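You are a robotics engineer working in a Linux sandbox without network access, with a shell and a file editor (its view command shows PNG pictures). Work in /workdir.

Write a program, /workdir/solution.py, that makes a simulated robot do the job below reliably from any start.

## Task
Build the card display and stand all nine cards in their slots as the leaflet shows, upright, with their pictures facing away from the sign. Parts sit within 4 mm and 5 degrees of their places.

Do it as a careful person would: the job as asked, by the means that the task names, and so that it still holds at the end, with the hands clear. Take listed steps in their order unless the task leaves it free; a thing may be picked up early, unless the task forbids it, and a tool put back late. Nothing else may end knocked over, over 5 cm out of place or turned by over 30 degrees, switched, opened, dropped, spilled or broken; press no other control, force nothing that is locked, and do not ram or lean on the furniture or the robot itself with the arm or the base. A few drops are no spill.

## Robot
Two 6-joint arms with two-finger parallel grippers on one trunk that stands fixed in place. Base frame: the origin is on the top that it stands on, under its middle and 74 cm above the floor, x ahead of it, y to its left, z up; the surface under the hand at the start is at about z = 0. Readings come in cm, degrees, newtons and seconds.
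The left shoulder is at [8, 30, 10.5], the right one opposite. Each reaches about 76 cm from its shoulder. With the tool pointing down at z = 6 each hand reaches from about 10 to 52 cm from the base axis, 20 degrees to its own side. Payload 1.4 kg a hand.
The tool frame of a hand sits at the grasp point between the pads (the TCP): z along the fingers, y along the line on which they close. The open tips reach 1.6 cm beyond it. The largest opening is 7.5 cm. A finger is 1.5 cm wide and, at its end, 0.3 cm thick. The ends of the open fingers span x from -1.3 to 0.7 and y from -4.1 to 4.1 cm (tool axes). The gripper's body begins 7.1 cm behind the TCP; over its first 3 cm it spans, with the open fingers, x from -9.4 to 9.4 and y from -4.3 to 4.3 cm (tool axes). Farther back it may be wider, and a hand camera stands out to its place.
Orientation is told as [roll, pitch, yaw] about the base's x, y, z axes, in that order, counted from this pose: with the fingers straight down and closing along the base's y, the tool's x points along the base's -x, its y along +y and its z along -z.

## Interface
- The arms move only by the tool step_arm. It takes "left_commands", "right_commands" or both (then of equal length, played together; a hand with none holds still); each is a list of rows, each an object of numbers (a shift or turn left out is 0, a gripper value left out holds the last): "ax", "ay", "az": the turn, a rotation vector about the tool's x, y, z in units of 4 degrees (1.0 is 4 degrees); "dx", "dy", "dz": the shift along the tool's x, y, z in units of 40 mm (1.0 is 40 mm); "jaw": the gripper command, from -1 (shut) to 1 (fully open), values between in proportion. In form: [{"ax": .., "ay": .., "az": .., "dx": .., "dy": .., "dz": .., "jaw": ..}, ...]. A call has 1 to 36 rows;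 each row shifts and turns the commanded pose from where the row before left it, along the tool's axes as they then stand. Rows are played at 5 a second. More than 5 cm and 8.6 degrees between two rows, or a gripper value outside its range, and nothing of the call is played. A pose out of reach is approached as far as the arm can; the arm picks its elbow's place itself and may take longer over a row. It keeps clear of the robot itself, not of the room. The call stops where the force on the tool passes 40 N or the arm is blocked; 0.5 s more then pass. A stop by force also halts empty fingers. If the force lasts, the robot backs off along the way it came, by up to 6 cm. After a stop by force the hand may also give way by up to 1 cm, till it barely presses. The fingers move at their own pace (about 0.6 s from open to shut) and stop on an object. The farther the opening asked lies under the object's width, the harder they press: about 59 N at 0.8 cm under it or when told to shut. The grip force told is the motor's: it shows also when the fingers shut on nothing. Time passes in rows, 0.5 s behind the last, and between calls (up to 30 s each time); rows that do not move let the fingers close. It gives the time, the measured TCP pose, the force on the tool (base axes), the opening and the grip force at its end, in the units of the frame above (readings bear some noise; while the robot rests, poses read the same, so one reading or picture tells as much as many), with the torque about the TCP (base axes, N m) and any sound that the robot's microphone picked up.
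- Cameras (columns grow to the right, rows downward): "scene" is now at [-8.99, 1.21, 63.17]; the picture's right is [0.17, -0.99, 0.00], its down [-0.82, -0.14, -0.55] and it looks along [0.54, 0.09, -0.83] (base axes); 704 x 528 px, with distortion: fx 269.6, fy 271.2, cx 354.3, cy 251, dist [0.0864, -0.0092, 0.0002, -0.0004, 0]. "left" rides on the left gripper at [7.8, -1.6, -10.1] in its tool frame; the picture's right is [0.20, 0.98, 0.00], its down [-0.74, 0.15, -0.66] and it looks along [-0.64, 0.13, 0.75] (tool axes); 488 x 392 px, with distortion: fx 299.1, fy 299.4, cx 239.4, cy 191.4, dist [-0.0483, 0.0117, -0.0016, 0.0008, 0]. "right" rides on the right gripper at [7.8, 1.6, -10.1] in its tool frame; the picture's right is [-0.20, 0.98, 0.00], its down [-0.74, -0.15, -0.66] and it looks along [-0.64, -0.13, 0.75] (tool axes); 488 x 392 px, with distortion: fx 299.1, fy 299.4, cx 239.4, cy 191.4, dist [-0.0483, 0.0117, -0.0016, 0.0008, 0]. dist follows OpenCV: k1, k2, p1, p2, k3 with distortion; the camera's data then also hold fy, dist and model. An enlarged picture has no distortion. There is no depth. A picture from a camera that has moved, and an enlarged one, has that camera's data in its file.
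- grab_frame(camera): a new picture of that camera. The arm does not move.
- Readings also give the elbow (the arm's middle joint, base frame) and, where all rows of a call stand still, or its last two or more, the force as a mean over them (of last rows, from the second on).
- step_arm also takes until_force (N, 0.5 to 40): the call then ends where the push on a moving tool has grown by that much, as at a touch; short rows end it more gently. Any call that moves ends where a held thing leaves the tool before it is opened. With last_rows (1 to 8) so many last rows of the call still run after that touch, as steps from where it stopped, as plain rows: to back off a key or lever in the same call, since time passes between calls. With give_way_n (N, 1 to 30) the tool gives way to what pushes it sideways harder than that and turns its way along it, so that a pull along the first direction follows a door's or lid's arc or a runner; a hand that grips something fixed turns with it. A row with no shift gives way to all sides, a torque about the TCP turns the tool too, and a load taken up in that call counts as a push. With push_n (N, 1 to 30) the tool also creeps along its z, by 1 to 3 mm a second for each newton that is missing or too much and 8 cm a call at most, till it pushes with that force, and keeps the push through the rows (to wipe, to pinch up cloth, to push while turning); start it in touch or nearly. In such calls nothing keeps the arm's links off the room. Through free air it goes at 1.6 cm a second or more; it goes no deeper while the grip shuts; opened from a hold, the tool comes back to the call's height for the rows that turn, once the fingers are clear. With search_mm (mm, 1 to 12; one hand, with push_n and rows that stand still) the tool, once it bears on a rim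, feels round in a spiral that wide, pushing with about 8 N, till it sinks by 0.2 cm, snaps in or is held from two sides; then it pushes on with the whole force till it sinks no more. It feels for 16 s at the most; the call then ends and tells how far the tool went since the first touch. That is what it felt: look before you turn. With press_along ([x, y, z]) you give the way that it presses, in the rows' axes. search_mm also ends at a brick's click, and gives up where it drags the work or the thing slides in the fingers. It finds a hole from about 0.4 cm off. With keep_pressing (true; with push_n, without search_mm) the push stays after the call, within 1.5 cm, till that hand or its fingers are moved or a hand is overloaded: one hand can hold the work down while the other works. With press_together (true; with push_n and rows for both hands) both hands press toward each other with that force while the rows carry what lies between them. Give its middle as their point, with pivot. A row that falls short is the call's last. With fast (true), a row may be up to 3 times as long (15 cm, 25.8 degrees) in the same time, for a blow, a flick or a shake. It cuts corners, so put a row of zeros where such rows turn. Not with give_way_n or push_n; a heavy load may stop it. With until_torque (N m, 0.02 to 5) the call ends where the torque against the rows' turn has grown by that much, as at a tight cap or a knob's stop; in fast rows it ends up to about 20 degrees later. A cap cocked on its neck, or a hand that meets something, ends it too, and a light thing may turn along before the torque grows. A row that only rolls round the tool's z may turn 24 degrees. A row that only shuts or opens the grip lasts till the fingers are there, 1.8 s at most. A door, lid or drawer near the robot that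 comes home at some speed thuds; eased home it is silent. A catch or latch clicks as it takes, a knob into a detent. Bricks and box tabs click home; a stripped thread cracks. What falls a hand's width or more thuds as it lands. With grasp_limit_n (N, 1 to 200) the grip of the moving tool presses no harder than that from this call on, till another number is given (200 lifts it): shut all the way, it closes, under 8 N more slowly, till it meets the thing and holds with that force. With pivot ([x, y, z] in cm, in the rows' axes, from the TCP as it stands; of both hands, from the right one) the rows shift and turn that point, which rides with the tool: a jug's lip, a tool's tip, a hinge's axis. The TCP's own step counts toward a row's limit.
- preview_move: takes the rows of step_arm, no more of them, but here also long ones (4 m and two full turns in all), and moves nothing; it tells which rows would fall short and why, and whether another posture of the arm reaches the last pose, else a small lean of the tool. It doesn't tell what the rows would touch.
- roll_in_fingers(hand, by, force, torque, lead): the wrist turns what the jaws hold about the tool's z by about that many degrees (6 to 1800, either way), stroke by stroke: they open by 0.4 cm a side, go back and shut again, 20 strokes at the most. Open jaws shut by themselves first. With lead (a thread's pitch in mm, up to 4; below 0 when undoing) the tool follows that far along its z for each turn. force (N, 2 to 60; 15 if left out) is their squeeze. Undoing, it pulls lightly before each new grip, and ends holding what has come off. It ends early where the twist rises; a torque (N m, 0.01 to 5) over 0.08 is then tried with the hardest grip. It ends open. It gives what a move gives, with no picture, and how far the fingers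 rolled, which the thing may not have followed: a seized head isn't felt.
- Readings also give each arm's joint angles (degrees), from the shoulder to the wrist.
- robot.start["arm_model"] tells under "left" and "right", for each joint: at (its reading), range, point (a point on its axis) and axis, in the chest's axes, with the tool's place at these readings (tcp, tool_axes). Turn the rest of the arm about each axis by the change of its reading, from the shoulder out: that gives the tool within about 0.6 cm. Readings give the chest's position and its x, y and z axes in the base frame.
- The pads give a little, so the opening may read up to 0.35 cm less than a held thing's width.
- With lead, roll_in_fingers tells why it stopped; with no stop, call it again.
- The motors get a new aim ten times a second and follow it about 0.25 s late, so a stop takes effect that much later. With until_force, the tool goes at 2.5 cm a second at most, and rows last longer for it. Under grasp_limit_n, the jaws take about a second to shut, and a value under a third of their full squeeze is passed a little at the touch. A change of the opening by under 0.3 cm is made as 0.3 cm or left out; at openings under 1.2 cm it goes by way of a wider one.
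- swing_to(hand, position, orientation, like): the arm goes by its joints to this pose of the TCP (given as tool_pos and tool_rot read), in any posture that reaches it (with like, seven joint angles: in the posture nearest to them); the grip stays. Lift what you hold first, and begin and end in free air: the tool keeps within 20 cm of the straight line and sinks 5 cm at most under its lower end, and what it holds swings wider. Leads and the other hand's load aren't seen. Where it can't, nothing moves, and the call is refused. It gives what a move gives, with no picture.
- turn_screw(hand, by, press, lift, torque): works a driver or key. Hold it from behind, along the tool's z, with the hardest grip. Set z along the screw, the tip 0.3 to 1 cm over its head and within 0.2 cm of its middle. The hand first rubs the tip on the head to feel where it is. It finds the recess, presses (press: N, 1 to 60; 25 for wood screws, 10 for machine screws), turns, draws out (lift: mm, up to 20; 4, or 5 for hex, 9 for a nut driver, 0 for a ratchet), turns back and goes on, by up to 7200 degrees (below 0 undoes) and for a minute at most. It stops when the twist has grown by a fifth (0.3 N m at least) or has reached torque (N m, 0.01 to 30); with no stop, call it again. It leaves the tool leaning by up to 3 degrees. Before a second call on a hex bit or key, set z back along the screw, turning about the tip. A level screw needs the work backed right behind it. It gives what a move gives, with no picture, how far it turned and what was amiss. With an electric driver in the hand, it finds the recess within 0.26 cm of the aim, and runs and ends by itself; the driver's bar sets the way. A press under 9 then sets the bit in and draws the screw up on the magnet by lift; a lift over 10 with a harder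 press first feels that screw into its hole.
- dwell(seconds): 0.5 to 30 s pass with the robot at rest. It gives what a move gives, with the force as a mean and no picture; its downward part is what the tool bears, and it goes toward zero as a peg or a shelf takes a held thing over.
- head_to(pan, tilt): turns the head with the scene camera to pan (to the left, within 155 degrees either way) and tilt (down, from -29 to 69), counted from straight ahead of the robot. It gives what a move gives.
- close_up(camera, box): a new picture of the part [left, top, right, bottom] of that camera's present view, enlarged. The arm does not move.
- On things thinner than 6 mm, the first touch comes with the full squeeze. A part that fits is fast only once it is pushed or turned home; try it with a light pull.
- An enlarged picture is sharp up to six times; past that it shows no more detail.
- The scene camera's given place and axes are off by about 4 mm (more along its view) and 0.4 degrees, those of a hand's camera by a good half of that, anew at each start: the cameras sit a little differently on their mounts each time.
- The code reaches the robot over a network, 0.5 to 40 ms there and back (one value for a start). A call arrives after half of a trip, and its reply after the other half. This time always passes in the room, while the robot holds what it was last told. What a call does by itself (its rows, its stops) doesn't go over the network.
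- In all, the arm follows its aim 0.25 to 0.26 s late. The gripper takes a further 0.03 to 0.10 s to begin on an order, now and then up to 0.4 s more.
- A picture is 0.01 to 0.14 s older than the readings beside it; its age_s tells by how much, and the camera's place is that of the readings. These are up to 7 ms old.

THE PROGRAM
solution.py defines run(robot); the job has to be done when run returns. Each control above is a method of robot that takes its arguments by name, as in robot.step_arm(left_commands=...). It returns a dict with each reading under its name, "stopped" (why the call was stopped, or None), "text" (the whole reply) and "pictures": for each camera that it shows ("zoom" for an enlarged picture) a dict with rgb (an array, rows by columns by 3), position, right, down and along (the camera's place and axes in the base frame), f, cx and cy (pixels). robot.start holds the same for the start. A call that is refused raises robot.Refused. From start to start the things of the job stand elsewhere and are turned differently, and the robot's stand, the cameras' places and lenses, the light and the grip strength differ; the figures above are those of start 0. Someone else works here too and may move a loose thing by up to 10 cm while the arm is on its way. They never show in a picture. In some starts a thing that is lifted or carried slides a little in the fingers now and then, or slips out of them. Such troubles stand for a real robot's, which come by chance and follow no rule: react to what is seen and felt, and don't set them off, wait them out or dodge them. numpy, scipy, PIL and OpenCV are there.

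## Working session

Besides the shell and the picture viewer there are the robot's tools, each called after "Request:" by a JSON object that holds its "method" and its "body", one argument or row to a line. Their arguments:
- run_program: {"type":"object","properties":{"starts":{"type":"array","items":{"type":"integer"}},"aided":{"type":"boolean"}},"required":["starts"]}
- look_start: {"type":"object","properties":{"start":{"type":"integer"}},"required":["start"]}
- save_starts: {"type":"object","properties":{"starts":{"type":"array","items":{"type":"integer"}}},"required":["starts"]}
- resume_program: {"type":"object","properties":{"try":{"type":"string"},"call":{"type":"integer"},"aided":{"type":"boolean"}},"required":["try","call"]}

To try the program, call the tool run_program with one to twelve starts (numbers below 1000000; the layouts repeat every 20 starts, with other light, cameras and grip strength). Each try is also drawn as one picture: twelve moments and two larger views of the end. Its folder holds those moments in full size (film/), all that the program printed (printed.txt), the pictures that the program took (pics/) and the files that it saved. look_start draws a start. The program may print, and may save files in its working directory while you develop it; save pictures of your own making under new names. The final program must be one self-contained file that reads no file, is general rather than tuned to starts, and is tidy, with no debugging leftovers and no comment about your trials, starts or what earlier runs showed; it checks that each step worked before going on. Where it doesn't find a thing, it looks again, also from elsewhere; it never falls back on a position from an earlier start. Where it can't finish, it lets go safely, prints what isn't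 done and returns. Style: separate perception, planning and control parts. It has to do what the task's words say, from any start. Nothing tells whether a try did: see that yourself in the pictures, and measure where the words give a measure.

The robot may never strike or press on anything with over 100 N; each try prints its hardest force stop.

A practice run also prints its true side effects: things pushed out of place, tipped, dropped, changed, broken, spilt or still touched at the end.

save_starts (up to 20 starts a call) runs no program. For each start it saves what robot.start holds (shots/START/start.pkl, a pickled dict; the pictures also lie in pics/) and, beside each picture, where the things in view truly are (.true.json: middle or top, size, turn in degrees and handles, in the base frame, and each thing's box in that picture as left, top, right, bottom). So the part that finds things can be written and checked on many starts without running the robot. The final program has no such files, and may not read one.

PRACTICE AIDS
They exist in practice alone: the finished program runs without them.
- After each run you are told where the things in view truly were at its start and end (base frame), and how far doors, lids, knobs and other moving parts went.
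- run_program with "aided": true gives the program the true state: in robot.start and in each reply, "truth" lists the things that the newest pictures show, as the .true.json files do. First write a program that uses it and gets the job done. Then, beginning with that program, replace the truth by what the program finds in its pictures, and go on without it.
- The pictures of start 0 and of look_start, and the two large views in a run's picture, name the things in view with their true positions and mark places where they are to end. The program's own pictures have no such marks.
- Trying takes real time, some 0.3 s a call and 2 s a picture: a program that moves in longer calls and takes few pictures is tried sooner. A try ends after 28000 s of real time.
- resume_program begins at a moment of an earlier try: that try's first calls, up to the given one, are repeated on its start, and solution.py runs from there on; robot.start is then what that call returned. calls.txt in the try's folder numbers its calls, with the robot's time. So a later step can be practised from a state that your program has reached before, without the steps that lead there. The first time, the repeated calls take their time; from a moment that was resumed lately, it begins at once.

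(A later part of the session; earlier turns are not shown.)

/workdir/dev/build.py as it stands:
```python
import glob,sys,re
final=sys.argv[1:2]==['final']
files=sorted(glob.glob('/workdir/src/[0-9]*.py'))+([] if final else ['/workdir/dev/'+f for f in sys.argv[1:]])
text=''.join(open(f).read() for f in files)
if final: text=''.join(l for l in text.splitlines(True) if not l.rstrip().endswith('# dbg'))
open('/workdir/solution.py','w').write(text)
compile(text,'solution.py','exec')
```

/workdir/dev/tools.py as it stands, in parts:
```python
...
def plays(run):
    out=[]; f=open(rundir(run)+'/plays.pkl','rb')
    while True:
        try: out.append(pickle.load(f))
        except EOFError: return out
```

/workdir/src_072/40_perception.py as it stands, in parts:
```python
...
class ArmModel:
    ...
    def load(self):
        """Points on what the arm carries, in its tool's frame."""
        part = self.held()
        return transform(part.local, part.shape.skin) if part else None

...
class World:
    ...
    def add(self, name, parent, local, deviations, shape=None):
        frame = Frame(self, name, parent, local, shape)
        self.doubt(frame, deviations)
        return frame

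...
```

Request:
{"method": "run_program", "body": {
  "starts": [187,188,189,190,191,192,193,194,195,196,197,198]
}}

```text
start 187: the program ran to its end; ended at 2266 s after 1201 calls; force stops 0; side effects: none; picture: runs/073_start187/film.png
truly, at the start (base frame, cm): display base middle [45.6, -6.1, 2.5], turned 59.0 degrees; stepped side middle [22.6, 22.3, 6.2], turned 135.0 degrees; sign post middle [10.3, 9.4, 10.5], turned 135.0 degrees; stepped side middle [19.7, 25.1, 6.2], turned 135.0 degrees; sign post middle [10.5, 15.6, 10.5], turned 135.0 degrees; display sign middle [61.1, -24.7, 2.8], turned -136.0 degrees; card shelf middle [74.5, -38.5, 1.3], turned -136.0 degrees; red tree card middle [24.7, 15.1, 5.0], turned 135.0 degrees; blue star card middle [29.1, 7.0, 5.0], turned 135.0 degrees; yellow bauble card middle [17.1, 7.5, 5.0], turned 135.0 degrees; card shelf middle [69.9, -33.7, 1.3], turned -136.0 degrees; green heart card middle [36.7, 14.6, 5.0], turned 135.0 degrees; pink snowman card middle [28.6, 18.9, 5.0], turned 135.0 degrees; purple wreath card middle [32.9, 10.8, 5.0], turned 135.0 degrees; card shelf middle [65.3, -29.0, 1.3], turned -136.0 degrees; orange gift card middle [25.2, 3.2, 5.0], turned 135.0 degrees
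truly, at the end (base frame, cm): display base middle [40.6, -12.0, 2.5], turned 58.0 degrees; stepped side middle [35.7, -23.1, 6.3], turned 58.0 degrees; sign post middle [38.7, -0.8, 12.2], turned 57.0 degrees; stepped side middle [48.4, -2.7, 6.3], turned 58.0 degrees; sign post middle [29.6, -15.2, 12.2], turned 0.0 degrees; display sign middle [34.2, -7.9, 21.9], turned 58.0 degrees; card shelf middle [38.2, -10.4, 10.8], turned -122.0 degrees; red tree card middle [42.0, -21.4, 8.7], turned 58.0 degrees; blue star card middle [45.8, -15.3, 8.7], turned 58.0 degrees; yellow bauble card middle [49.6, -9.1, 8.7], turned 58.0 degrees; card shelf middle [42.1, -12.9, 7.8], turned -122.0 degrees; green heart card middle [38.4, -19.0, 11.7], turned 58.0 degrees; pink snowman card middle [42.2, -12.8, 11.7], turned 58.0 degrees; purple wreath card middle [46.0, -6.6, 11.7], turned 58.0 degrees; card shelf middle [45.8, -15.2, 4.8], turned -122.0 degrees; orange gift card middle [34.3, -16.7, 14.7], turned 58.0 degrees
undone 0 []

start 188: the program ran to its end; ended at 2208 s after 1198 calls; force stops 0; side effects: none; picture: runs/073_start188/film.png
truly, at the start (base frame, cm): display base middle [43.1, -10.7, 2.5], turned 129.0 degrees; stepped side middle [22.6, 22.3, 6.2], turned 135.0 degrees; sign post middle [10.3, 9.4, 10.5], turned 135.0 degrees; stepped side middle [19.7, 25.1, 6.2], turned 135.0 degrees; sign post middle [10.5, 15.6, 10.5], turned 135.0 degrees; display sign middle [58.7, -24.0, 2.8], turned -135.0 degrees; card shelf middle [72.3, -37.5, 1.3], turned -135.0 degrees; red tree card middle [24.7, 15.1, 5.0], turned 135.0 degrees; blue star card middle [29.1, 7.0, 5.0], turned 135.0 degrees; yellow bauble card middle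 [17.1, 7.5, 5.0], turned 135.0 degrees; card shelf middle [67.7, -32.9, 1.3], turned -135.0 degrees; green heart card middle [36.7, 14.6, 5.0], turned 135.0 degrees; pink snowman card middle [28.6, 18.9, 5.0], turned 135.0 degrees; purple wreath card middle [32.9, 10.8, 5.0], turned 135.0 degrees; card shelf middle [63.0, -28.2, 1.3], turned -135.0 degrees; orange gift card middle [25.2, 3.2, 5.0], turned 135.0 degrees
truly, at the end (base frame, cm): display base middle [40.2, -11.6, 2.5], turned 61.0 degrees; stepped side middle [47.5, -1.9, 6.3], turned 61.0 degrees; sign post middle [37.6, -0.5, 12.2], turned 45.0 degrees; stepped side middle [36.0, -23.0, 6.3], turned 61.0 degrees; sign post middle [29.4, -15.4, 12.2], turned -1.0 degrees; display sign middle [33.5, -8.0, 21.9], turned 61.0 degrees; card shelf middle [37.8, -10.2, 10.8], turned -118.0 degrees; red tree card middle [42.3, -20.9, 8.7], turned 61.0 degrees; blue star card middle [45.8, -14.5, 8.7], turned 61.0 degrees; yellow bauble card middle [49.3, -8.1, 8.7], turned 61.0 degrees; card shelf middle [41.8, -12.4, 7.8], turned -119.0 degrees; green heart card middle [38.5, -18.8, 11.7], turned 61.0 degrees; pink snowman card middle [41.8, -12.3, 11.7], turned 62.0 degrees; purple wreath card middle [45.2, -6.1, 11.7], turned 62.0 degrees; card shelf middle [45.8, -14.6, 4.8], turned -119.0 degrees; orange gift card middle [34.4, -16.6, 14.7], turned 62.0 degrees
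undone 0 []

start 189: the program ran to its end; ended at 2064 s after 1103 calls; force stops 0; side effects: none; picture: runs/073_start189/film.png
truly, at the start (base frame, cm): display base middle [46.9, -6.6, 2.5], turned 58.0 degrees; stepped side middle [23.1, 22.0, 6.2], turned 138.0 degrees; sign post middle [11.5, 8.5, 10.5], turned 138.0 degrees; stepped side middle [20.2, 24.7, 6.2], turned 138.0 degrees; sign post middle [11.5, 14.7, 10.5], turned 138.0 degrees; display sign middle [62.1, -22.3, 2.8], turned -143.0 degrees; card shelf middle [73.7, -37.6, 1.3], turned -143.0 degrees; red tree card middle [25.7, 14.9, 5.0], turned 138.0 degrees; blue star card middle [30.4, 7.0, 5.0], turned 138.0 degrees; yellow bauble card middle [18.4, 6.9, 5.0], turned 138.0 degrees; card shelf middle [69.7, -32.3, 1.3], turned -143.0 degrees; green heart card middle [37.6, 15.1, 5.0], turned 138.0 degrees; pink snowman card middle [29.3, 19.0, 5.0], turned 138.0 degrees; purple wreath card middle [34.0, 11.1, 5.0], turned 138.0 degrees; card shelf middle [65.7, -27.1, 1.3], turned -143.0 degrees; orange gift card middle [26.8, 3.0, 5.0], turned 138.0 degrees
truly, at the end (base frame, cm): display base middle [41.0, -16.0, 2.5], turned 51.0 degrees; stepped side middle [34.9, -26.4, 6.3], turned 51.0 degrees; sign post middle [40.4, -4.6, 12.2], turned 33.0 degrees; stepped side middle [49.8, -7.7, 6.3], turned 51.0 degrees; sign post middle [29.8, -17.9, 12.2], turned 18.0 degrees; display sign middle [35.1, -11.2, 21.9], turned 52.0 degrees; card shelf middle [38.8, -14.2, 10.8], turned -129.0 degrees; red tree card middle [41.4, -25.4, 8.7], turned 52.0 degrees; blue star card middle [45.9, -19.8, 8.7], turned 52.0 degrees; yellow bauble card middle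 [50.4, -14.1, 8.7], turned 52.0 degrees; card shelf middle [42.4, -17.0, 7.8], turned -128.0 degrees; green heart card middle [37.9, -22.7, 11.7], turned 52.0 degrees; pink snowman card middle [42.5, -16.9, 11.7], turned 52.0 degrees; purple wreath card middle [47.0, -11.2, 11.7], turned 52.0 degrees; card shelf middle [45.9, -19.8, 4.8], turned -128.0 degrees; orange gift card middle [34.4, -19.8, 14.7], turned 51.0 degrees
undone 0 []

start 190: the program ran to its end; ended at 1928 s after 998 calls; force stops 0; side effects: none; picture: runs/073_start190/film.png
truly, at the start (base frame, cm): display base middle [42.6, -9.6, 2.5], turned 130.0 degrees; stepped side middle [22.6, 22.3, 6.2], turned 135.0 degrees; sign post middle [10.3, 9.4, 10.5], turned 135.0 degrees; stepped side middle [19.7, 25.1, 6.2], turned 135.0 degrees; sign post middle [10.5, 15.6, 10.5], turned 135.0 degrees; display sign middle [61.5, -22.4, 2.8], turned -142.0 degrees; card shelf middle [73.4, -37.5, 1.3], turned -142.0 degrees; red tree card middle [24.7, 15.1, 5.0], turned 135.0 degrees; blue star card middle [29.1, 7.0, 5.0], turned 135.0 degrees; yellow bauble card middle [17.1, 7.5, 5.0], turned 135.0 degrees; card shelf middle [69.3, -32.3, 1.3], turned -142.0 degrees; green heart card middle [36.7, 14.6, 5.0], turned 135.0 degrees; pink snowman card middle [28.6, 18.9, 5.0], turned 135.0 degrees; purple wreath card middle [32.9, 10.8, 5.0], turned 135.0 degrees; card shelf middle [65.2, -27.1, 1.3], turned -142.0 degrees; orange gift card middle [25.2, 3.2, 5.0], turned 135.0 degrees
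truly, at the end (base frame, cm): display base middle [40.6, -15.3, 2.5], turned 54.0 degrees; stepped side middle [34.9, -25.9, 6.3], turned 54.0 degrees; sign post middle [39.5, -3.9, 12.2], turned 38.0 degrees; stepped side middle [49.1, -6.6, 6.3], turned 54.0 degrees; sign post middle [29.4, -17.6, 12.2], turned 24.0 degrees; display sign middle [34.4, -10.7, 21.9], turned 54.0 degrees; card shelf middle [38.5, -13.6, 10.8], turned -126.0 degrees; blue star card middle [45.6, -18.9, 8.7], turned 54.0 degrees; yellow bauble card middle [49.9, -13.0, 8.7], turned 54.0 degrees; card shelf middle [42.0, -16.2, 7.8], turned -126.0 degrees; green heart card middle [37.8, -22.1, 11.7], turned 54.0 degrees; pink snowman card middle [42.2, -16.3, 11.7], turned 54.0 degrees; purple wreath card middle [46.4, -10.3, 11.7], turned 53.0 degrees; card shelf middle [45.6, -18.9, 4.8], turned -126.0 degrees; orange gift card middle [34.2, -19.4, 14.7], turned 53.0 degrees; teal snowflake card middle [38.6, -13.6, 14.7], turned 54.0 degrees
undone 0 []

start 191: the program ran to its end; ended at 2142 s after 1140 calls; force stops 0; side effects: none; picture: runs/073_start191/film.png
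truly, at the start (base frame, cm): display base middle [42.0, -9.8, 2.5], turned 132.0 degrees; stepped side middle [22.6, 22.3, 6.2], turned 135.0 degrees; sign post middle [10.3, 9.4, 10.5], turned 135.0 degrees; stepped side middle [19.7, 25.1, 6.2], turned 135.0 degrees; sign post middle [10.5, 15.6, 10.5], turned 135.0 degrees; display sign middle [60.1, -22.4, 2.8], turned -132.0 degrees; card shelf middle [74.4, -35.2, 1.3], turned -132.0 degrees; red tree card middle [24.7, 15.1, 5.0], turned 135.0 degrees; blue star card middle [29.1, 7.0, 5.0], turned 135.0 degrees; yellow bauble card middle [17.1, 7.5, 5.0], turned 135.0 degrees; card shelf middle [69.5, -30.8, 1.3], turned -132.0 degrees; green heart card middle [36.7, 14.6, 5.0], turned 135.0 degrees; pink snowman card middle [28.6, 18.9, 5.0], turned 135.0 degrees; purple wreath card middle [32.9, 10.8, 5.0], turned 135.0 degrees; card shelf middle [64.6, -26.4, 1.3], turned -132.0 degrees; orange gift card middle [25.2, 3.2, 5.0], turned 135.0 degrees
truly, at the end (base frame, cm): display base middle [40.5, -16.1, 2.5], turned 53.0 degrees; stepped side middle [49.1, -7.6, 6.3], turned 53.0 degrees; sign post middle [39.5, -4.7, 12.2], turned 37.0 degrees; stepped side middle [34.6, -26.7, 6.3], turned 53.0 degrees; sign post middle [29.3, -18.3, 12.2], turned 85.0 degrees; display sign middle [34.4, -11.5, 21.9], turned 53.0 degrees; card shelf middle [38.2, -14.4, 10.8], turned -128.0 degrees; red tree card middle [41.2, -25.5, 8.7], turned 53.0 degrees; blue star card middle [45.5, -19.7, 8.7], turned 53.0 degrees; yellow bauble card middle [49.9, -13.9, 8.7], turned 53.0 degrees; card shelf middle [41.9, -17.1, 7.8], turned -127.0 degrees; green heart card middle [37.6, -22.8, 11.7], turned 53.0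 degrees; pink snowman card middle [42.0, -17.0, 11.7], turned 53.0 degrees; purple wreath card middle [46.4, -11.2, 11.7], turned 53.0 degrees; card shelf middle [45.5, -19.8, 4.8], turned -127.0 degrees; orange gift card middle [33.6, -20.2, 14.7], turned 52.0 degrees
undone 0 []

start 192: the program ran to its end; ended at 2061 s after 1089 calls; force stops 0; side effects: none; picture: runs/073_start192/film.png
truly, at the start (base frame, cm): display base middle [46.7, -8.4, 2.5], turned 138.0 degrees; stepped side middle [23.1, 22.0, 6.2], turned 137.0 degrees; sign post middle [11.2, 8.7, 10.5], turned 137.0 degrees; stepped side middle [20.1, 24.8, 6.2], turned 137.0 degrees; sign post middle [11.3, 15.0, 10.5], turned 137.0 degrees; display sign middle [62.1, -22.9, 2.8], turned -136.0 degrees; card shelf middle [75.5, -36.7, 1.3], turned -136.0 degrees; red tree card middle [25.5, 15.0, 5.0], turned 137.0 degrees; blue star card middle [30.1, 7.0, 5.0], turned 137.0 degrees; yellow bauble card middle [18.1, 7.1, 5.0], turned 137.0 degrees; card shelf middle [70.9, -32.0, 1.3], turned -136.0 degrees; green heart card middle [37.5, 14.9, 5.0], turned 137.0 degrees; pink snowman card middle [29.2, 18.9, 5.0], turned 137.0 degrees; purple wreath card middle [33.8, 10.9, 5.0], turned 137.0 degrees; card shelf middle [66.3, -27.2, 1.3], turned -136.0 degrees; orange gift card middle [26.4, 3.0, 5.0], turned 137.0 degrees
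truly, at the end (base frame, cm): display base middle [40.0, -13.5, 2.5], turned 54.0 degrees; stepped side middle [48.4, -4.8, 6.3], turned 54.0 degrees; sign post middle [38.7, -2.2, 12.2], turned 38.0 degrees; stepped side middle [34.4, -24.3, 6.3], turned 54.0 degrees; sign post middle [28.9, -16.0, 12.2], turned 112.0 degrees; display sign middle [33.7, -9.1, 21.9], turned 54.0 degrees; card shelf middle [37.8, -11.9, 10.8], turned -125.0 degrees; red tree card middle [40.9, -23.0, 8.7], turned 55.0 degrees; blue star card middle [45.2, -17.0, 8.7], turned 55.0 degrees; yellow bauble card middle [49.3, -11.1, 8.7], turned 54.0 degrees; card shelf middle [41.5, -14.5, 7.8], turned -125.0 degrees; green heart card middle [37.3, -20.4, 11.7], turned 55.0 degrees; pink snowman card middle [41.6, -14.4, 11.7], turned 55.0 degrees; purple wreath card middle [45.7, -8.7, 11.7], turned 55.0 degrees; card shelf middle [45.1, -17.1, 4.8], turned -125.0 degrees; orange gift card middle [33.7, -17.8, 14.7], turned 55.0 degrees
undone 0 []

start 193: the program ran to its end; ended at 2116 s after 1149 calls; force stops 0; side effects: none; picture: runs/073_start193/film.png
truly, at the start (base frame, cm): display base middle [46.1, -8.3, 2.5], turned -155.0 degrees; stepped side middle [24.2, 21.9, 6.2], turned 134.0 degrees; sign post middle [11.7, 9.2, 10.5], turned 134.0 degrees; stepped side middle [21.4, 24.7, 6.2], turned 134.0 degrees; sign post middle [12.1, 15.4, 10.5], turned 134.0 degrees; display sign middle [62.2, -22.3, 2.8], turned -140.0 degrees; card shelf middle [74.7, -36.9, 1.3], turned -140.0 degrees; red tree card middle [26.3, 14.7, 5.0], turned 134.0 degrees; blue star card middle [30.5, 6.5, 5.0], turned 134.0 degrees; yellow bauble card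 middle [18.5, 7.2, 5.0], turned 134.0 degrees; card shelf middle [70.4, -31.9, 1.3], turned -140.0 degrees; green heart card middle [38.2, 14.0, 5.0], turned 134.0 degrees; pink snowman card middle [30.2, 18.4, 5.0], turned 134.0 degrees; purple wreath card middle [34.3, 10.2, 5.0], turned 134.0 degrees; card shelf middle [66.1, -26.9, 1.3], turned -140.0 degrees; orange gift card middle [26.6, 2.7, 5.0], turned 134.0 degrees
truly, at the end (base frame, cm): display base middle [40.6, -14.3, 2.5], turned 56.0 degrees; stepped side middle [48.9, -5.3, 6.3], turned 56.0 degrees; sign post middle [39.2, -2.9, 12.2], turned 44.0 degrees; stepped side middle [35.3, -25.1, 6.3], turned 56.0 degrees; sign post middle [29.6, -17.0, 12.2], turned 99.0 degrees; display sign middle [34.3, -9.9, 21.9], turned 56.0 degrees; card shelf middle [38.4, -12.7, 10.8], turned -124.0 degrees; red tree card middle [41.6, -23.7, 8.7], turned 55.0 degrees; blue star card middle [46.0, -17.8, 8.7], turned 56.0 degrees; yellow bauble card middle [49.9, -11.6, 8.7], turned 55.0 degrees; card shelf middle [42.1, -15.2, 7.8], turned -124.0 degrees; green heart card middle [38.0, -21.3, 11.7], turned 56.0 degrees; pink snowman card middle [42.1, -15.3, 11.7], turned 56.0 degrees; purple wreath card middle [46.2, -9.3, 11.7], turned 56.0 degrees; card shelf middle [45.8, -17.7, 4.8], turned -124.0 degrees; orange gift card middle [34.4, -18.7, 14.7], turned 56.0 degrees
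undone 0 []

start 194: the program ran to its end; ended at 2404 s after 1304 calls; force stops 0; side effects: none; picture: runs/073_start194/film.png
truly, at the start (base frame, cm): display base middle [44.6, -7.1, 2.5], turned 138.0 degrees; stepped side middle [22.6, 22.3, 6.2], turned 135.0 degrees; sign post middle [10.3, 9.4, 10.5], turned 135.0 degrees; stepped side middle [19.7, 25.1, 6.2], turned 135.0 degrees; sign post middle [10.5, 15.6, 10.5], turned 135.0 degrees; display sign middle [60.8, -21.4, 2.8], turned -135.0 degrees; card shelf middle [74.5, -35.0, 1.3], turned -135.0 degrees; red tree card middle [24.7, 15.1, 5.0], turned 135.0 degrees; blue star card middle [29.1, 7.0, 5.0], turned 135.0 degrees; yellow bauble card middle [17.1, 7.5, 5.0], turned 135.0 degrees; card shelf middle [69.8, -30.3, 1.3], turned -135.0 degrees; green heart card middle [36.7, 14.6, 5.0], turned 135.0 degrees; pink snowman card middle [28.6, 18.9, 5.0], turned 135.0 degrees; purple wreath card middle [32.9, 10.8, 5.0], turned 135.0 degrees; card shelf middle [65.1, -25.7, 1.3], turned -135.0 degrees; orange gift card middle [25.2, 3.2, 5.0], turned 135.0 degrees
truly, at the end (base frame, cm): display base middle [40.7, -15.9, 2.5], turned 53.0 degrees; stepped side middle [34.9, -26.5, 6.3], turned 53.0 degrees; sign post middle [39.8, -4.5, 12.2], turned 23.0 degrees; stepped side middle [49.3, -7.3, 6.3], turned 53.0 degrees; sign post middle [29.6, -18.1, 12.2], turned 85.0 degrees; display sign middle [34.7, -11.3, 21.9], turned 53.0 degrees; card shelf middle [38.6, -14.1, 10.8], turned -127.0 degrees; red tree card middle [41.4, -25.3, 8.7], turned 53.0 degrees; blue star card middle [45.8, -19.5, 8.7], turned 53.0 degrees; yellow bauble card middle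 [50.0, -13.7, 8.7], turned 54.0 degrees; card shelf middle [42.1, -16.9, 7.8], turned -127.0 degrees; green heart card middle [37.8, -22.7, 11.7], turned 53.0 degrees; pink snowman card middle [42.1, -16.7, 11.7], turned 53.0 degrees; purple wreath card middle [46.4, -10.8, 11.7], turned 53.0 degrees; card shelf middle [45.7, -19.5, 4.8], turned -127.0 degrees; orange gift card middle [34.2, -20.0, 14.7], turned 53.0 degrees
undone 0 []

start 195: the program ran to its end; ended at 2329 s after 1233 calls; force stops 0; side effects: none; picture: runs/073_start195/film.png
truly, at the start (base frame, cm): display base middle [43.2, -10.4, 2.5], turned 127.0 degrees; stepped side middle [22.6, 22.3, 6.2], turned 135.0 degrees; sign post middle [10.3, 9.4, 10.5], turned 135.0 degrees; stepped side middle [19.7, 25.1, 6.2], turned 135.0 degrees; sign post middle [10.5, 15.6, 10.5], turned 135.0 degrees; display sign middle [61.4, -24.2, 2.8], turned -137.0 degrees; card shelf middle [74.5, -38.2, 1.3], turned -137.0 degrees; red tree card middle [24.7, 15.1, 5.0], turned 135.0 degrees; blue star card middle [29.1, 7.0, 5.0], turned 135.0 degrees; yellow bauble card middle [17.1, 7.5, 5.0], turned 135.0 degrees; card shelf middle [70.0, -33.4, 1.3], turned -137.0 degrees; green heart card middle [36.7, 14.6, 5.0], turned 135.0 degrees; pink snowman card middle [28.6, 18.9, 5.0], turned 135.0 degrees; purple wreath card middle [32.9, 10.8, 5.0], turned 135.0 degrees; card shelf middle [65.5, -28.6, 1.3], turned -137.0 degrees; orange gift card middle [25.2, 3.2, 5.0], turned 135.0 degrees
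truly, at the end (base frame, cm): display base middle [40.7, -15.8, 2.5], turned 54.0 degrees; stepped side middle [35.0, -26.5, 6.3], turned 53.0 degrees; sign post middle [39.6, -4.5, 12.2], turned 37.0 degrees; stepped side middle [49.2, -7.2, 6.3], turned 54.0 degrees; sign post middle [29.5, -18.1, 12.2], turned 85.0 degrees; display sign middle [34.6, -11.2, 21.9], turned 53.0 degrees; card shelf middle [38.5, -14.2, 10.8], turned -126.0 degrees; red tree card middle [41.4, -25.5, 8.7], turned 54.0 degrees; blue star card middle [45.8, -19.5, 8.7], turned 54.0 degrees; yellow bauble card middle [50.1, -13.6, 8.7], turned 54.0 degrees; card shelf middle [42.1, -16.8, 7.8], turned -127.0 degrees; green heart card middle [37.7, -22.7, 11.7], turned 53.0 degrees; pink snowman card middle [42.2, -16.7, 11.7], turned 53.0 degrees; purple wreath card middle [46.5, -10.9, 11.7], turned 53.0 degrees; card shelf middle [45.8, -19.5, 4.8], turned -126.0 degrees; orange gift card middle [34.3, -20.0, 14.7], turned 54.0 degrees
undone 0 []

start 196: the program ran to its end; ended at 2153 s after 1148 calls; force stops 0; side effects: none; picture: runs/073_start196/film.png
truly, at the start (base frame, cm): display base middle [41.9, -10.9, 2.5], turned 132.0 degrees; stepped side middle [22.6, 22.3, 6.2], turned 135.0 degrees; sign post middle [10.3, 9.4, 10.5], turned 135.0 degrees; stepped side middle [19.7, 25.1, 6.2], turned 135.0 degrees; sign post middle [10.5, 15.6, 10.5], turned 135.0 degrees; display sign middle [59.7, -22.9, 2.8], turned -133.0 degrees; card shelf middle [73.7, -36.0, 1.3], turned -133.0 degrees; red tree card middle [24.7, 15.1, 5.0], turned 135.0 degrees; blue star card middle [29.1, 7.0, 5.0], turned 135.0 degrees; yellow bauble card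 middle [17.1, 7.5, 5.0], turned 135.0 degrees; card shelf middle [68.8, -31.5, 1.3], turned -133.0 degrees; green heart card middle [36.7, 14.6, 5.0], turned 135.0 degrees; pink snowman card middle [28.6, 18.9, 5.0], turned 135.0 degrees; purple wreath card middle [32.9, 10.8, 5.0], turned 135.0 degrees; card shelf middle [64.0, -27.0, 1.3], turned -133.0 degrees; orange gift card middle [25.2, 3.2, 5.0], turned 135.0 degrees
truly, at the end (base frame, cm): display base middle [40.6, -12.8, 2.5], turned 57.0 degrees; stepped side middle [48.7, -3.7, 6.3], turned 57.0 degrees; sign post middle [38.9, -1.6, 12.2], turned 56.0 degrees; stepped side middle [35.6, -23.8, 6.3], turned 57.0 degrees; sign post middle [29.6, -15.8, 12.2], turned -3.0 degrees; display sign middle [34.2, -8.7, 21.9], turned 57.0 degrees; card shelf middle [38.4, -11.4, 10.8], turned -123.0 degrees; red tree card middle [42.0, -22.4, 8.7], turned 58.0 degrees; blue star card middle [46.0, -16.2, 8.7], turned 57.0 degrees; yellow bauble card middle [49.9, -10.1, 8.7], turned 57.0 degrees; card shelf middle [42.2, -13.8, 7.8], turned -123.0 degrees; green heart card middle [38.3, -19.8, 11.7], turned 57.0 degrees; pink snowman card middle [42.3, -13.8, 11.7], turned 57.0 degrees; purple wreath card middle [46.3, -7.7, 11.7], turned 57.0 degrees; card shelf middle [45.9, -16.3, 4.8], turned -123.0 degrees; orange gift card middle [34.6, -17.5, 14.7], turned 57.0 degrees
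undone 0 []

start 197: the program ran to its end; ended at 1909 s after 981 calls; force stops 0; side effects: none; picture: runs/073_start197/film.png
truly, at the start (base frame, cm): display base middle [43.8, -11.6, 2.5], turned 134.0 degrees; stepped side middle [24.0, 21.7, 6.2], turned 132.0 degrees; sign post middle [11.1, 9.4, 10.5], turned 132.0 degrees; stepped side middle [21.3, 24.7, 6.2], turned 132.0 degrees; sign post middle [11.7, 15.6, 10.5], turned 132.0 degrees; display sign middle [59.5, -23.4, 2.8], turned -135.0 degrees; card shelf middle [73.1, -36.9, 1.3], turned -135.0 degrees; red tree card middle [25.8, 14.5, 5.0], turned 132.0 degrees; blue star card middle [29.8, 6.1, 5.0], turned 132.0 degrees; yellow bauble card middle [17.8, 7.2, 5.0], turned 132.0 degrees; card shelf middle [68.4, -32.3, 1.3], turned -135.0 degrees; green heart card middle [37.8, 13.4, 5.0], turned 132.0 degrees; pink snowman card middle [29.8, 18.1, 5.0], turned 132.0 degrees; purple wreath card middle [33.8, 9.8, 5.0], turned 132.0 degrees; card shelf middle [63.7, -27.6, 1.3], turned -135.0 degrees; orange gift card middle [25.8, 2.5, 5.0], turned 132.0 degrees
truly, at the end (base frame, cm): display base middle [40.4, -14.6, 2.5], turned 55.0 degrees; stepped side middle [34.9, -25.4, 6.3], turned 55.0 degrees; sign post middle [39.0, -3.3, 12.2], turned 44.0 degrees; stepped side middle [48.6, -5.7, 6.3], turned 55.0 degrees; sign post middle [29.3, -17.2, 12.2], turned 89.0 degrees; display sign middle [34.1, -10.2, 21.9], turned 55.0 degrees; card shelf middle [38.0, -13.0, 10.8], turned -125.0 degrees; red tree card middle [41.2, -24.2, 8.7], turned 55.0 degrees; blue star card middle [45.5, -18.0, 8.7], turned 55.0 degrees; yellow bauble card middle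 [49.6, -12.1, 8.7], turned 55.0 degrees; card shelf middle [41.8, -15.5, 7.8], turned -125.0 degrees; green heart card middle [37.7, -21.4, 11.7], turned 55.0 degrees; pink snowman card middle [41.9, -15.4, 11.7], turned 55.0 degrees; purple wreath card middle [46.0, -9.5, 11.7], turned 55.0 degrees; card shelf middle [45.4, -18.1, 4.8], turned -125.0 degrees; orange gift card middle [33.7, -19.0, 14.7], turned 55.0 degrees
undone 0 []

start 198: the program ran to its end; ended at 2025 s after 1066 calls; force stops 0; side effects: none; picture: runs/073_start198/film.png
truly, at the start (base frame, cm): display base middle [43.1, -11.7, 2.5], turned 133.0 degrees; stepped side middle [22.6, 22.3, 6.2], turned 135.0 degrees; sign post middle [10.3, 9.4, 10.5], turned 135.0 degrees; stepped side middle [19.7, 25.1, 6.2], turned 135.0 degrees; sign post middle [10.5, 15.6, 10.5], turned 135.0 degrees; display sign middle [60.9, -24.8, 2.8], turned -134.0 degrees; card shelf middle [74.6, -38.3, 1.3], turned -134.0 degrees; red tree card middle [24.7, 15.1, 5.0], turned 135.0 degrees; blue star card middle [29.1, 7.0, 5.0], turned 135.0 degrees; yellow bauble card middle [17.1, 7.5, 5.0], turned 135.0 degrees; card shelf middle [69.9, -33.7, 1.3], turned -134.0 degrees; green heart card middle [36.7, 14.6, 5.0], turned 135.0 degrees; pink snowman card middle [28.6, 18.9, 5.0], turned 135.0 degrees; purple wreath card middle [32.9, 10.8, 5.0], turned 135.0 degrees; card shelf middle [65.2, -29.1, 1.3], turned -134.0 degrees; orange gift card middle [25.2, 3.2, 5.0], turned 135.0 degrees
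truly, at the end (base frame, cm): display base middle [40.4, -15.8, 2.5], turned 54.0 degrees; stepped side middle [34.8, -26.5, 6.3], turned 54.0 degrees; sign post middle [39.3, -4.5, 12.2], turned 95.0 degrees; stepped side middle [49.0, -7.2, 6.3], turned 54.0 degrees; sign post middle [29.3, -18.2, 12.2], turned 81.0 degrees; display sign middle [34.3, -11.3, 21.9], turned 54.0 degrees; card shelf middle [38.3, -14.2, 10.8], turned -126.0 degrees; red tree card middle [41.3, -25.3, 8.7], turned 54.0 degrees; blue star card middle [45.6, -19.4, 8.7], turned 55.0 degrees; yellow bauble card middle [49.9, -13.5, 8.7], turned 54.0 degrees; card shelf middle [41.9, -16.8, 7.8], turned -126.0 degrees; green heart card middle [37.7, -22.6, 11.7], turned 54.0 degrees; pink snowman card middle [42.0, -16.7, 11.7], turned 54.0 degrees; purple wreath card middle [46.3, -10.8, 11.7], turned 54.0 degrees; card shelf middle [45.6, -19.5, 4.8], turned -126.0 degrees; orange gift card middle [34.1, -20.2, 14.7], turned 54.0 degrees
undone 0 []
```

```bash
cd /workdir; grep -E "^TROUBLE|^found|^!!|^reseat|^doubtful" runs/073_start*/log.txt | sed 's/runs.073_start//; s/.log.txt//' | cut -c1-150; for s in runs/073_start*; do echo -n "${s##*start}: str $(grep -c '^straighten' $s/log.txt) maxtry $(grep -oE 'lined up [a-z ]+ [0-9]+' $s/log.txt | awk '{print $NF}' | sort -n | tail -1); "; done; echo; python3 - <<'EOF'
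import glob,pickle
for r in sorted(glob.glob('/workdir/runs/073_start*')):
    f=open(r+'/plays.pkl','rb'); out=set()
    while True:
        try: p=pickle.load(f)
        except EOFError: break
        for l in (p['text'] or '').split('\n'):
            if any(k in l for k in ('leant','sound','thud','out of reach','heard')): out.add((p['n'],p['by'],l[:90]))
    print(r[-3:],sorted(out)[:4])
EOF
```

```text
187:doubtful shelf 0.0
187:TROUBLE Astray the blue card is not where it should be
187:TROUBLE Astray the blue card is not where it should be
188:doubtful shelf 0.0
188:doubtful shelf 0.0
188:TROUBLE Astray the blue card is not where it should be
188:TROUBLE Astray the blue card is not where it should be
189:!! stopped [ 36.3  -16.71 125.51  58.27 128.4   69.51] ['right hand out of reach, approached as far as the arm can: row 9 (row 9: the arm would me
189:TROUBLE Stopped the right arm was stopped: a row was out of reach
189:!! anchor swing_to was refused: it found no way there; nothing moved
190:doubtful shelf 0.0
190:doubtful shelf 0.0
191:TROUBLE Trouble things do not stay where they are
191:found shelf [ 64.51 -24.66   0.26] [-0.    0.01  1.  ] 0.0 was [ 68.36 -28.87   0.3 ] 0.981420527368584
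192:!! stopped [61.69 16.91 57.51 76.46 91.89  4.18] ['right hand out of reach, approached as far as the arm can: row 11 (row 11: the arm would meet t
192:TROUBLE Stopped the right arm was stopped: a row was out of reach
193:doubtful shelf 0.0
195:doubtful shelf 0.0
195:TROUBLE Trouble the right arm finds no way
195:TROUBLE Trouble the black card cannot be reached with this grip
196:doubtful shelf 0.0
196:doubtful shelf 0.0
198:doubtful shelf 0.0
198:doubtful shelf 0.0
187: str 3 maxtry 3; 188: str 2 maxtry 3; 189: str 6 maxtry 0; 190: str 2 maxtry 1; 191: str 3 maxtry 1; 192: str 3 maxtry 0; 193: str 2 maxtry 3; 194: str 8 maxtry 3; 195: str 4 maxtry 7; 196: str 5 maxtry 1; 197: str 1 maxtry 1; 198: str 1 maxtry 2; 
187 []
188 []
189 [(223, 'glide<withdraw', 'right hand out of reach, approached as far as the arm can: row 9 (row 9: the arm would mee')]
190 []
191 []
192 [(440, 'follow<travel', 'right hand out of reach, approached as far as the arm can: row 11 (row 11: the arm would m')]
193 []
194 []
195 []
196 []
197 []
198 []
```

```bash
cd /workdir; for s in 187 188; do n=$(grep -n "TROUBLE Astray the blue" runs/073_start$s/log.txt | head -1 | cut -d: -f1); sed -n "$((n-9)),$((n+34))p" runs/073_start$s/log.txt | grep -vE "doubt |^>|checkpoint" | cut -c1-150; echo; done
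```

```text
   seen [-0.02  0.03  0.07] [ 0.1  1.  -0. ] [0.13 0.02]
  let go [-0.13  0.12  0.1 ] [ 0.1  1.1 -0. ]
plan blue card -1.20 [('right', array([1.2, 0. , 7.3]), array([ 0.59,  0.  , -0.81]))]
    way 2.8 7
  [657] look right z1.0 white tray 538/0.68
TROUBLE Astray the blue card is not where it should be
  [661] look left z1.0 base 212/0.85 white tray 580/0.83
plan blue card -1.86 [('right', array([-2.4,  0. ,  3.5]), array([ 0.21,  0.  , -0.98]))]
  [665] look right z1.0 base 87/0.72 white tray 252/0.53X
TROUBLE Astray the blue card is not where it should be
  [669] look left z1.0 base 145/0.73 white tray 553/0.85
plan blue card -2.26 [('right', array([1.2, 0. , 7.3]), array([ 0.41,  0.  , -0.91]))]
  [671] look right z1.0 white tray 612/0.77
  approach right blue card way 9 moved [-0.  0. -0.] match 0.6415189321224506
  closed 0.15 of 0.24
  [676] look right z1.0 white tray 535/0.75 blue card 61/0.53X
  in hand blue card 0.0 [ 0. -0. -0.] [-0. -0. -0.]
  [677] look right z1.0 white tray 535/0.78 blue card 60/0.51X
  in hand blue card 0.0 [-0.  0.  0.] [ 0.  0. -0.]
    way 2.8 9
  [680] look left z1.0 base 261/0.76 white tray 483/0.72 blue card 46/0.79
  other hand 0.790499377509822
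    way 2.8 14
  [685] look right z1.0 base 438/0.84 white tray 22/0.85 blue card 60/0.68
  in hand blue card 0.6827315747737884 [0.03 0.01 0.04] [-0.26  1.26  0.04]
  tracked blue card 0.48 0.38 -> 0.69 0.66 [ 0.   -0.01 -0.24]
  [688] look left z2.5 base 335/0.68 blue card 59/0.69
  [689] look right z1.3 base 386/0.74 blue card 73/0.50X
    way 2.8 6
  [691] look left z2.7 base 343/0.69 blue card 44/0.81 post 50/0.92

   seen [ 0.08 -0.07  0.11] [-0.2  1.1  0.2] [0.17 0.05]
  let go [ 0.09 -0.08  0.09] [-0.2  1.1  0.2]
plan blue card -1.82 [('right', array([1.2, 0. , 7.3]), array([ 0.59,  0.  , -0.81]))]
    way 2.8 8
  [597] look right z1.0 white tray 583/0.63
TROUBLE Astray the blue card is not where it should be
  tracked white tray 0.49 0.17 -> 0.78 0.67 [ 0.1  -0.16 -0.  ]
  [601] look left z1.0 base 139/0.29X white tray 507/0.78
plan blue card -2.08 [('right', array([-2.4,  0. ,  3.5]), array([ 0.21,  0.  , -0.98]))]
    way 1.3 8
  [603] look right z1.0 white tray 491/0.74
TROUBLE Astray the blue card is not where it should be
  [607] look left z1.0 base 66/0.73 white tray 478/0.77
plan blue card -2.69 [('left', array([2.4, 0. , 7.3]), array([-0.5 , -0.  , -0.87])), ('right', array([-2.4,  0. ,  5.7]), array([ 0.91,  0.  , -0.41]
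    way 1.3 7
  [613] look left z1.0 base 271/0.73 white tray 571/0.85 post 38/0.79
  approach left blue card way 20 moved [-0.02 -0.03  0.01] match 0.9000685387187534
  closed 0.16 of 0.24
  [618] look left z1.0 base 351/0.74 white tray 389/0.92 blue card 41/0.93
  in hand blue card 0.927034120734145 [-0.04 -0.01  0.12] [ 0.15 -0.24 -0.06]
  [621] look left z1.0 base 247/0.93 blue card 38/0.96
  in hand blue card 0.9593263017503839 [-0.04  0.    0.02] [-0.03 -0.04 -0.01]
  [623] look right z1.0 blue card 68/0.63
  [624] look left z1.0 base 245/0.92 blue card 40/0.96
  [625] look right z1.5 blue card 85/0.90
  approach right blue card way 20 moved [-0.07 -0.01  0.06] match 0.9031422383645001
  closed 0.16 of 0.24
  [636] look right z1.0 blue card 58/0.82
  in hand blue card 0.8225018556775718 [ 0.19 -0.01 -0.05] [ 0.16 -0.4  -0.05]
    way 2.8 5
```

```bash
cd /workdir; n=$(grep -n "TROUBLE Trouble the right arm finds no way" runs/073_start195/log.txt | head -1 | cut -d: -f1); sed -n "$((n-14)),$((n+40))p" runs/073_start195/log.txt | grep -vE "doubt |^>|checkpoint" | cut -c1-170; echo;  for s in 189 192; do n=$(grep -n "^!! stopped" runs/073_start$s/log.txt | head -1 | cut -d: -f1); sed -n "$((n-5)),$((n+6))p" runs/073_start$s/log.txt | grep -vE "doubt |^>|checkpoint" | cut -c1-250; echo; done
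```

```text
   seen [-0.1  -0.04  0.09] [-0.8 -1.   0.3] [0.03 0.15]
  let go [-0.08 -0.02  0.1 ] [-0.8 -1.   0.3]
  [761] look right z1.6 base 528/0.78 white tray 73/0.72 red card 175/0.99 yellow card 114/0.96 blue card 132/0.92
  [763] look right z1.6 base 524/0.83
  sits red card 0.69 [-0.01  0.26  0.  ] [-3.19 -0.15  0.5 ]
  sits blue card 0.88 [0.09 0.45 0.  ] [-5.68 -0.14  0.24]
  sits yellow card 0.99 [0.04 0.05 0.  ] [ 0.38 -0.05  0.19]
plan purple card -2.74 [('right', array([2.4, 0. , 3.5]), array([ 0.5 ,  0.  , -0.87]))]
TROUBLE Trouble the right arm finds no way
plan purple card -2.90 [('left', array([2.4, 0. , 7.3]), array([-0.67, -0.  , -0.74])), ('right', array([-2.4,  0. ,  8.3]), array([ 0.81,  0.  , -0.59]))]
  [770] look left z1.0 base 431/0.69 white tray 376/0.76
  approach left purple card way 17 moved [-0.01 -0.01  0.  ] match 0.9280494638517791
  closed 0.14 of 0.24
  [777] look left z1.0 base 499/0.76 white tray 96/0.88 purple card 47/1.00
  in hand purple card 0.998332198629988 [-0.04 -0.01  0.09] [ 0.09 -0.41  0.01]
  [780] look left z1.0 base 297/0.89 white tray 119/0.90 purple card 47/0.94
  in hand purple card 0.9352080606399699 [-0.02 -0.    0.03] [-0.01  0.19  0.05]
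  [782] look right z1.0 base 44/0.97 white tray 38/0.68 purple card 37/0.92
  [783] look right z1.6 base 35/0.90 white tray 10/0.60X purple card 54/0.96
  approach right purple card way 20 moved [-0.15 -0.05  0.01] match 0.9642014017811528
  closed 0.14 of 0.24
  [793] look right z1.0 base 21/1.00 white tray 38/0.58 purple card 47/1.00
  in hand purple card 1.0 [-0.01 -0.   -0.01] [-0.01 -0.07 -0.01]
    way 2.8 7
  [799] look right z1.0 base 180/0.86 white tray 10/0.58X purple card 48/0.98
  in hand purple card 0.9785056648155054 [-0. -0. -0.] [-0.01 -0.04 -0.  ]
  [802] look left z2.5 base 544/0.90 purple card 95/0.94
  [803] look right z1.5 base 388/0.86 purple card 62/0.95
  lined up purple card 0 aim [0. 0.] [-0.05  0.03  1.58] [-1.4 -0.3 -0. ]
   sink 0.0 [-0.06  0.09  0.92] [-1.4 -0.3 -0. ] [0.9  0.93]
   sink 0.0 [-0.06  0.13  0.36] [-1.5 -0.3  0. ] [0.34 0.38]
   sink 0.0 [-0.02  0.03  0.02] [-1.6 -0.5  0.1] [-0.    0.05]
   sink 0.0 [ 0.05 -0.11  0.03] [-1.8 -0.8 -0.1] [-0.01  0.08]
   sink 4.0 [ 0.02 -0.09 -0.07] [-1.9 -0.8 -0. ] [-0.11 -0.02]
  [820] look right z1.0 base 437/0.73 white tray 21/0.93 purple card 36/0.82
  in hand purple card 0.8241339648763338 [-0.01 -0.    0.01] [ 0.   -0.03  0.01]
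  [821] look left z2.5 base 556/0.82 purple card 66/0.99

  [218] look left z2.4 base 158/0.64 side 119/0.84
   seen [ 0.   -0.02 -0.12] [-0.1 -0.8  0.3] [-0.11 -0.13]
  let go [ 0.02 -0.02 -0.11] [-0.2 -0.9  0.3]
!! stopped [ 36.3  -16.71 125.51  58.27 128.4   69.51] ['right hand out of reach, approached as far as the arm can: row 9 (row 9: the arm would meet the other arm; short by 0.4 cm and 0.0 degrees)']
TROUBLE Stopped the right arm was stopped: a row was out of reach
!! anchor swing_to was refused: it found no way there; nothing moved
    way 2.8 6

  let go [-0.13  0.12  0.05] [0.2 1.3 0. ]
plan left post -0.79 [('right', array([ 0. ,  0. , 17.5]), array([ 0.59,  0.  , -0.81]))]
!! stopped [61.69 16.91 57.51 76.46 91.89  4.18] ['right hand out of reach, approached as far as the arm can: row 11 (row 11: the arm would meet the other arm; short by 1.9 cm and 7.0 degrees)']
TROUBLE Stopped the right arm was stopped: a row was out of reach
plan left post -0.97 [('right', array([ 0.,  0., 12.]), array([ 0.87,  0.  , -0.5 ]))]
  [444] look right z1.0 white tray 127/0.78
```

```bash
cd /workdir/dev && python3 build.py final && cd .. && wc -l solution.py && grep -nE "say\(|# dbg" solution.py | head; awk 'length>120' solution.py | head; python3 -c "import ast;ast.parse(open('solution.py').read());print('ok')"; grep -nE "open\(|pickle|truth|\.save\(|imwrite" solution.py | head; cp solution.py solution_074_final.py
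```

```text
3230 solution.py
ok
```

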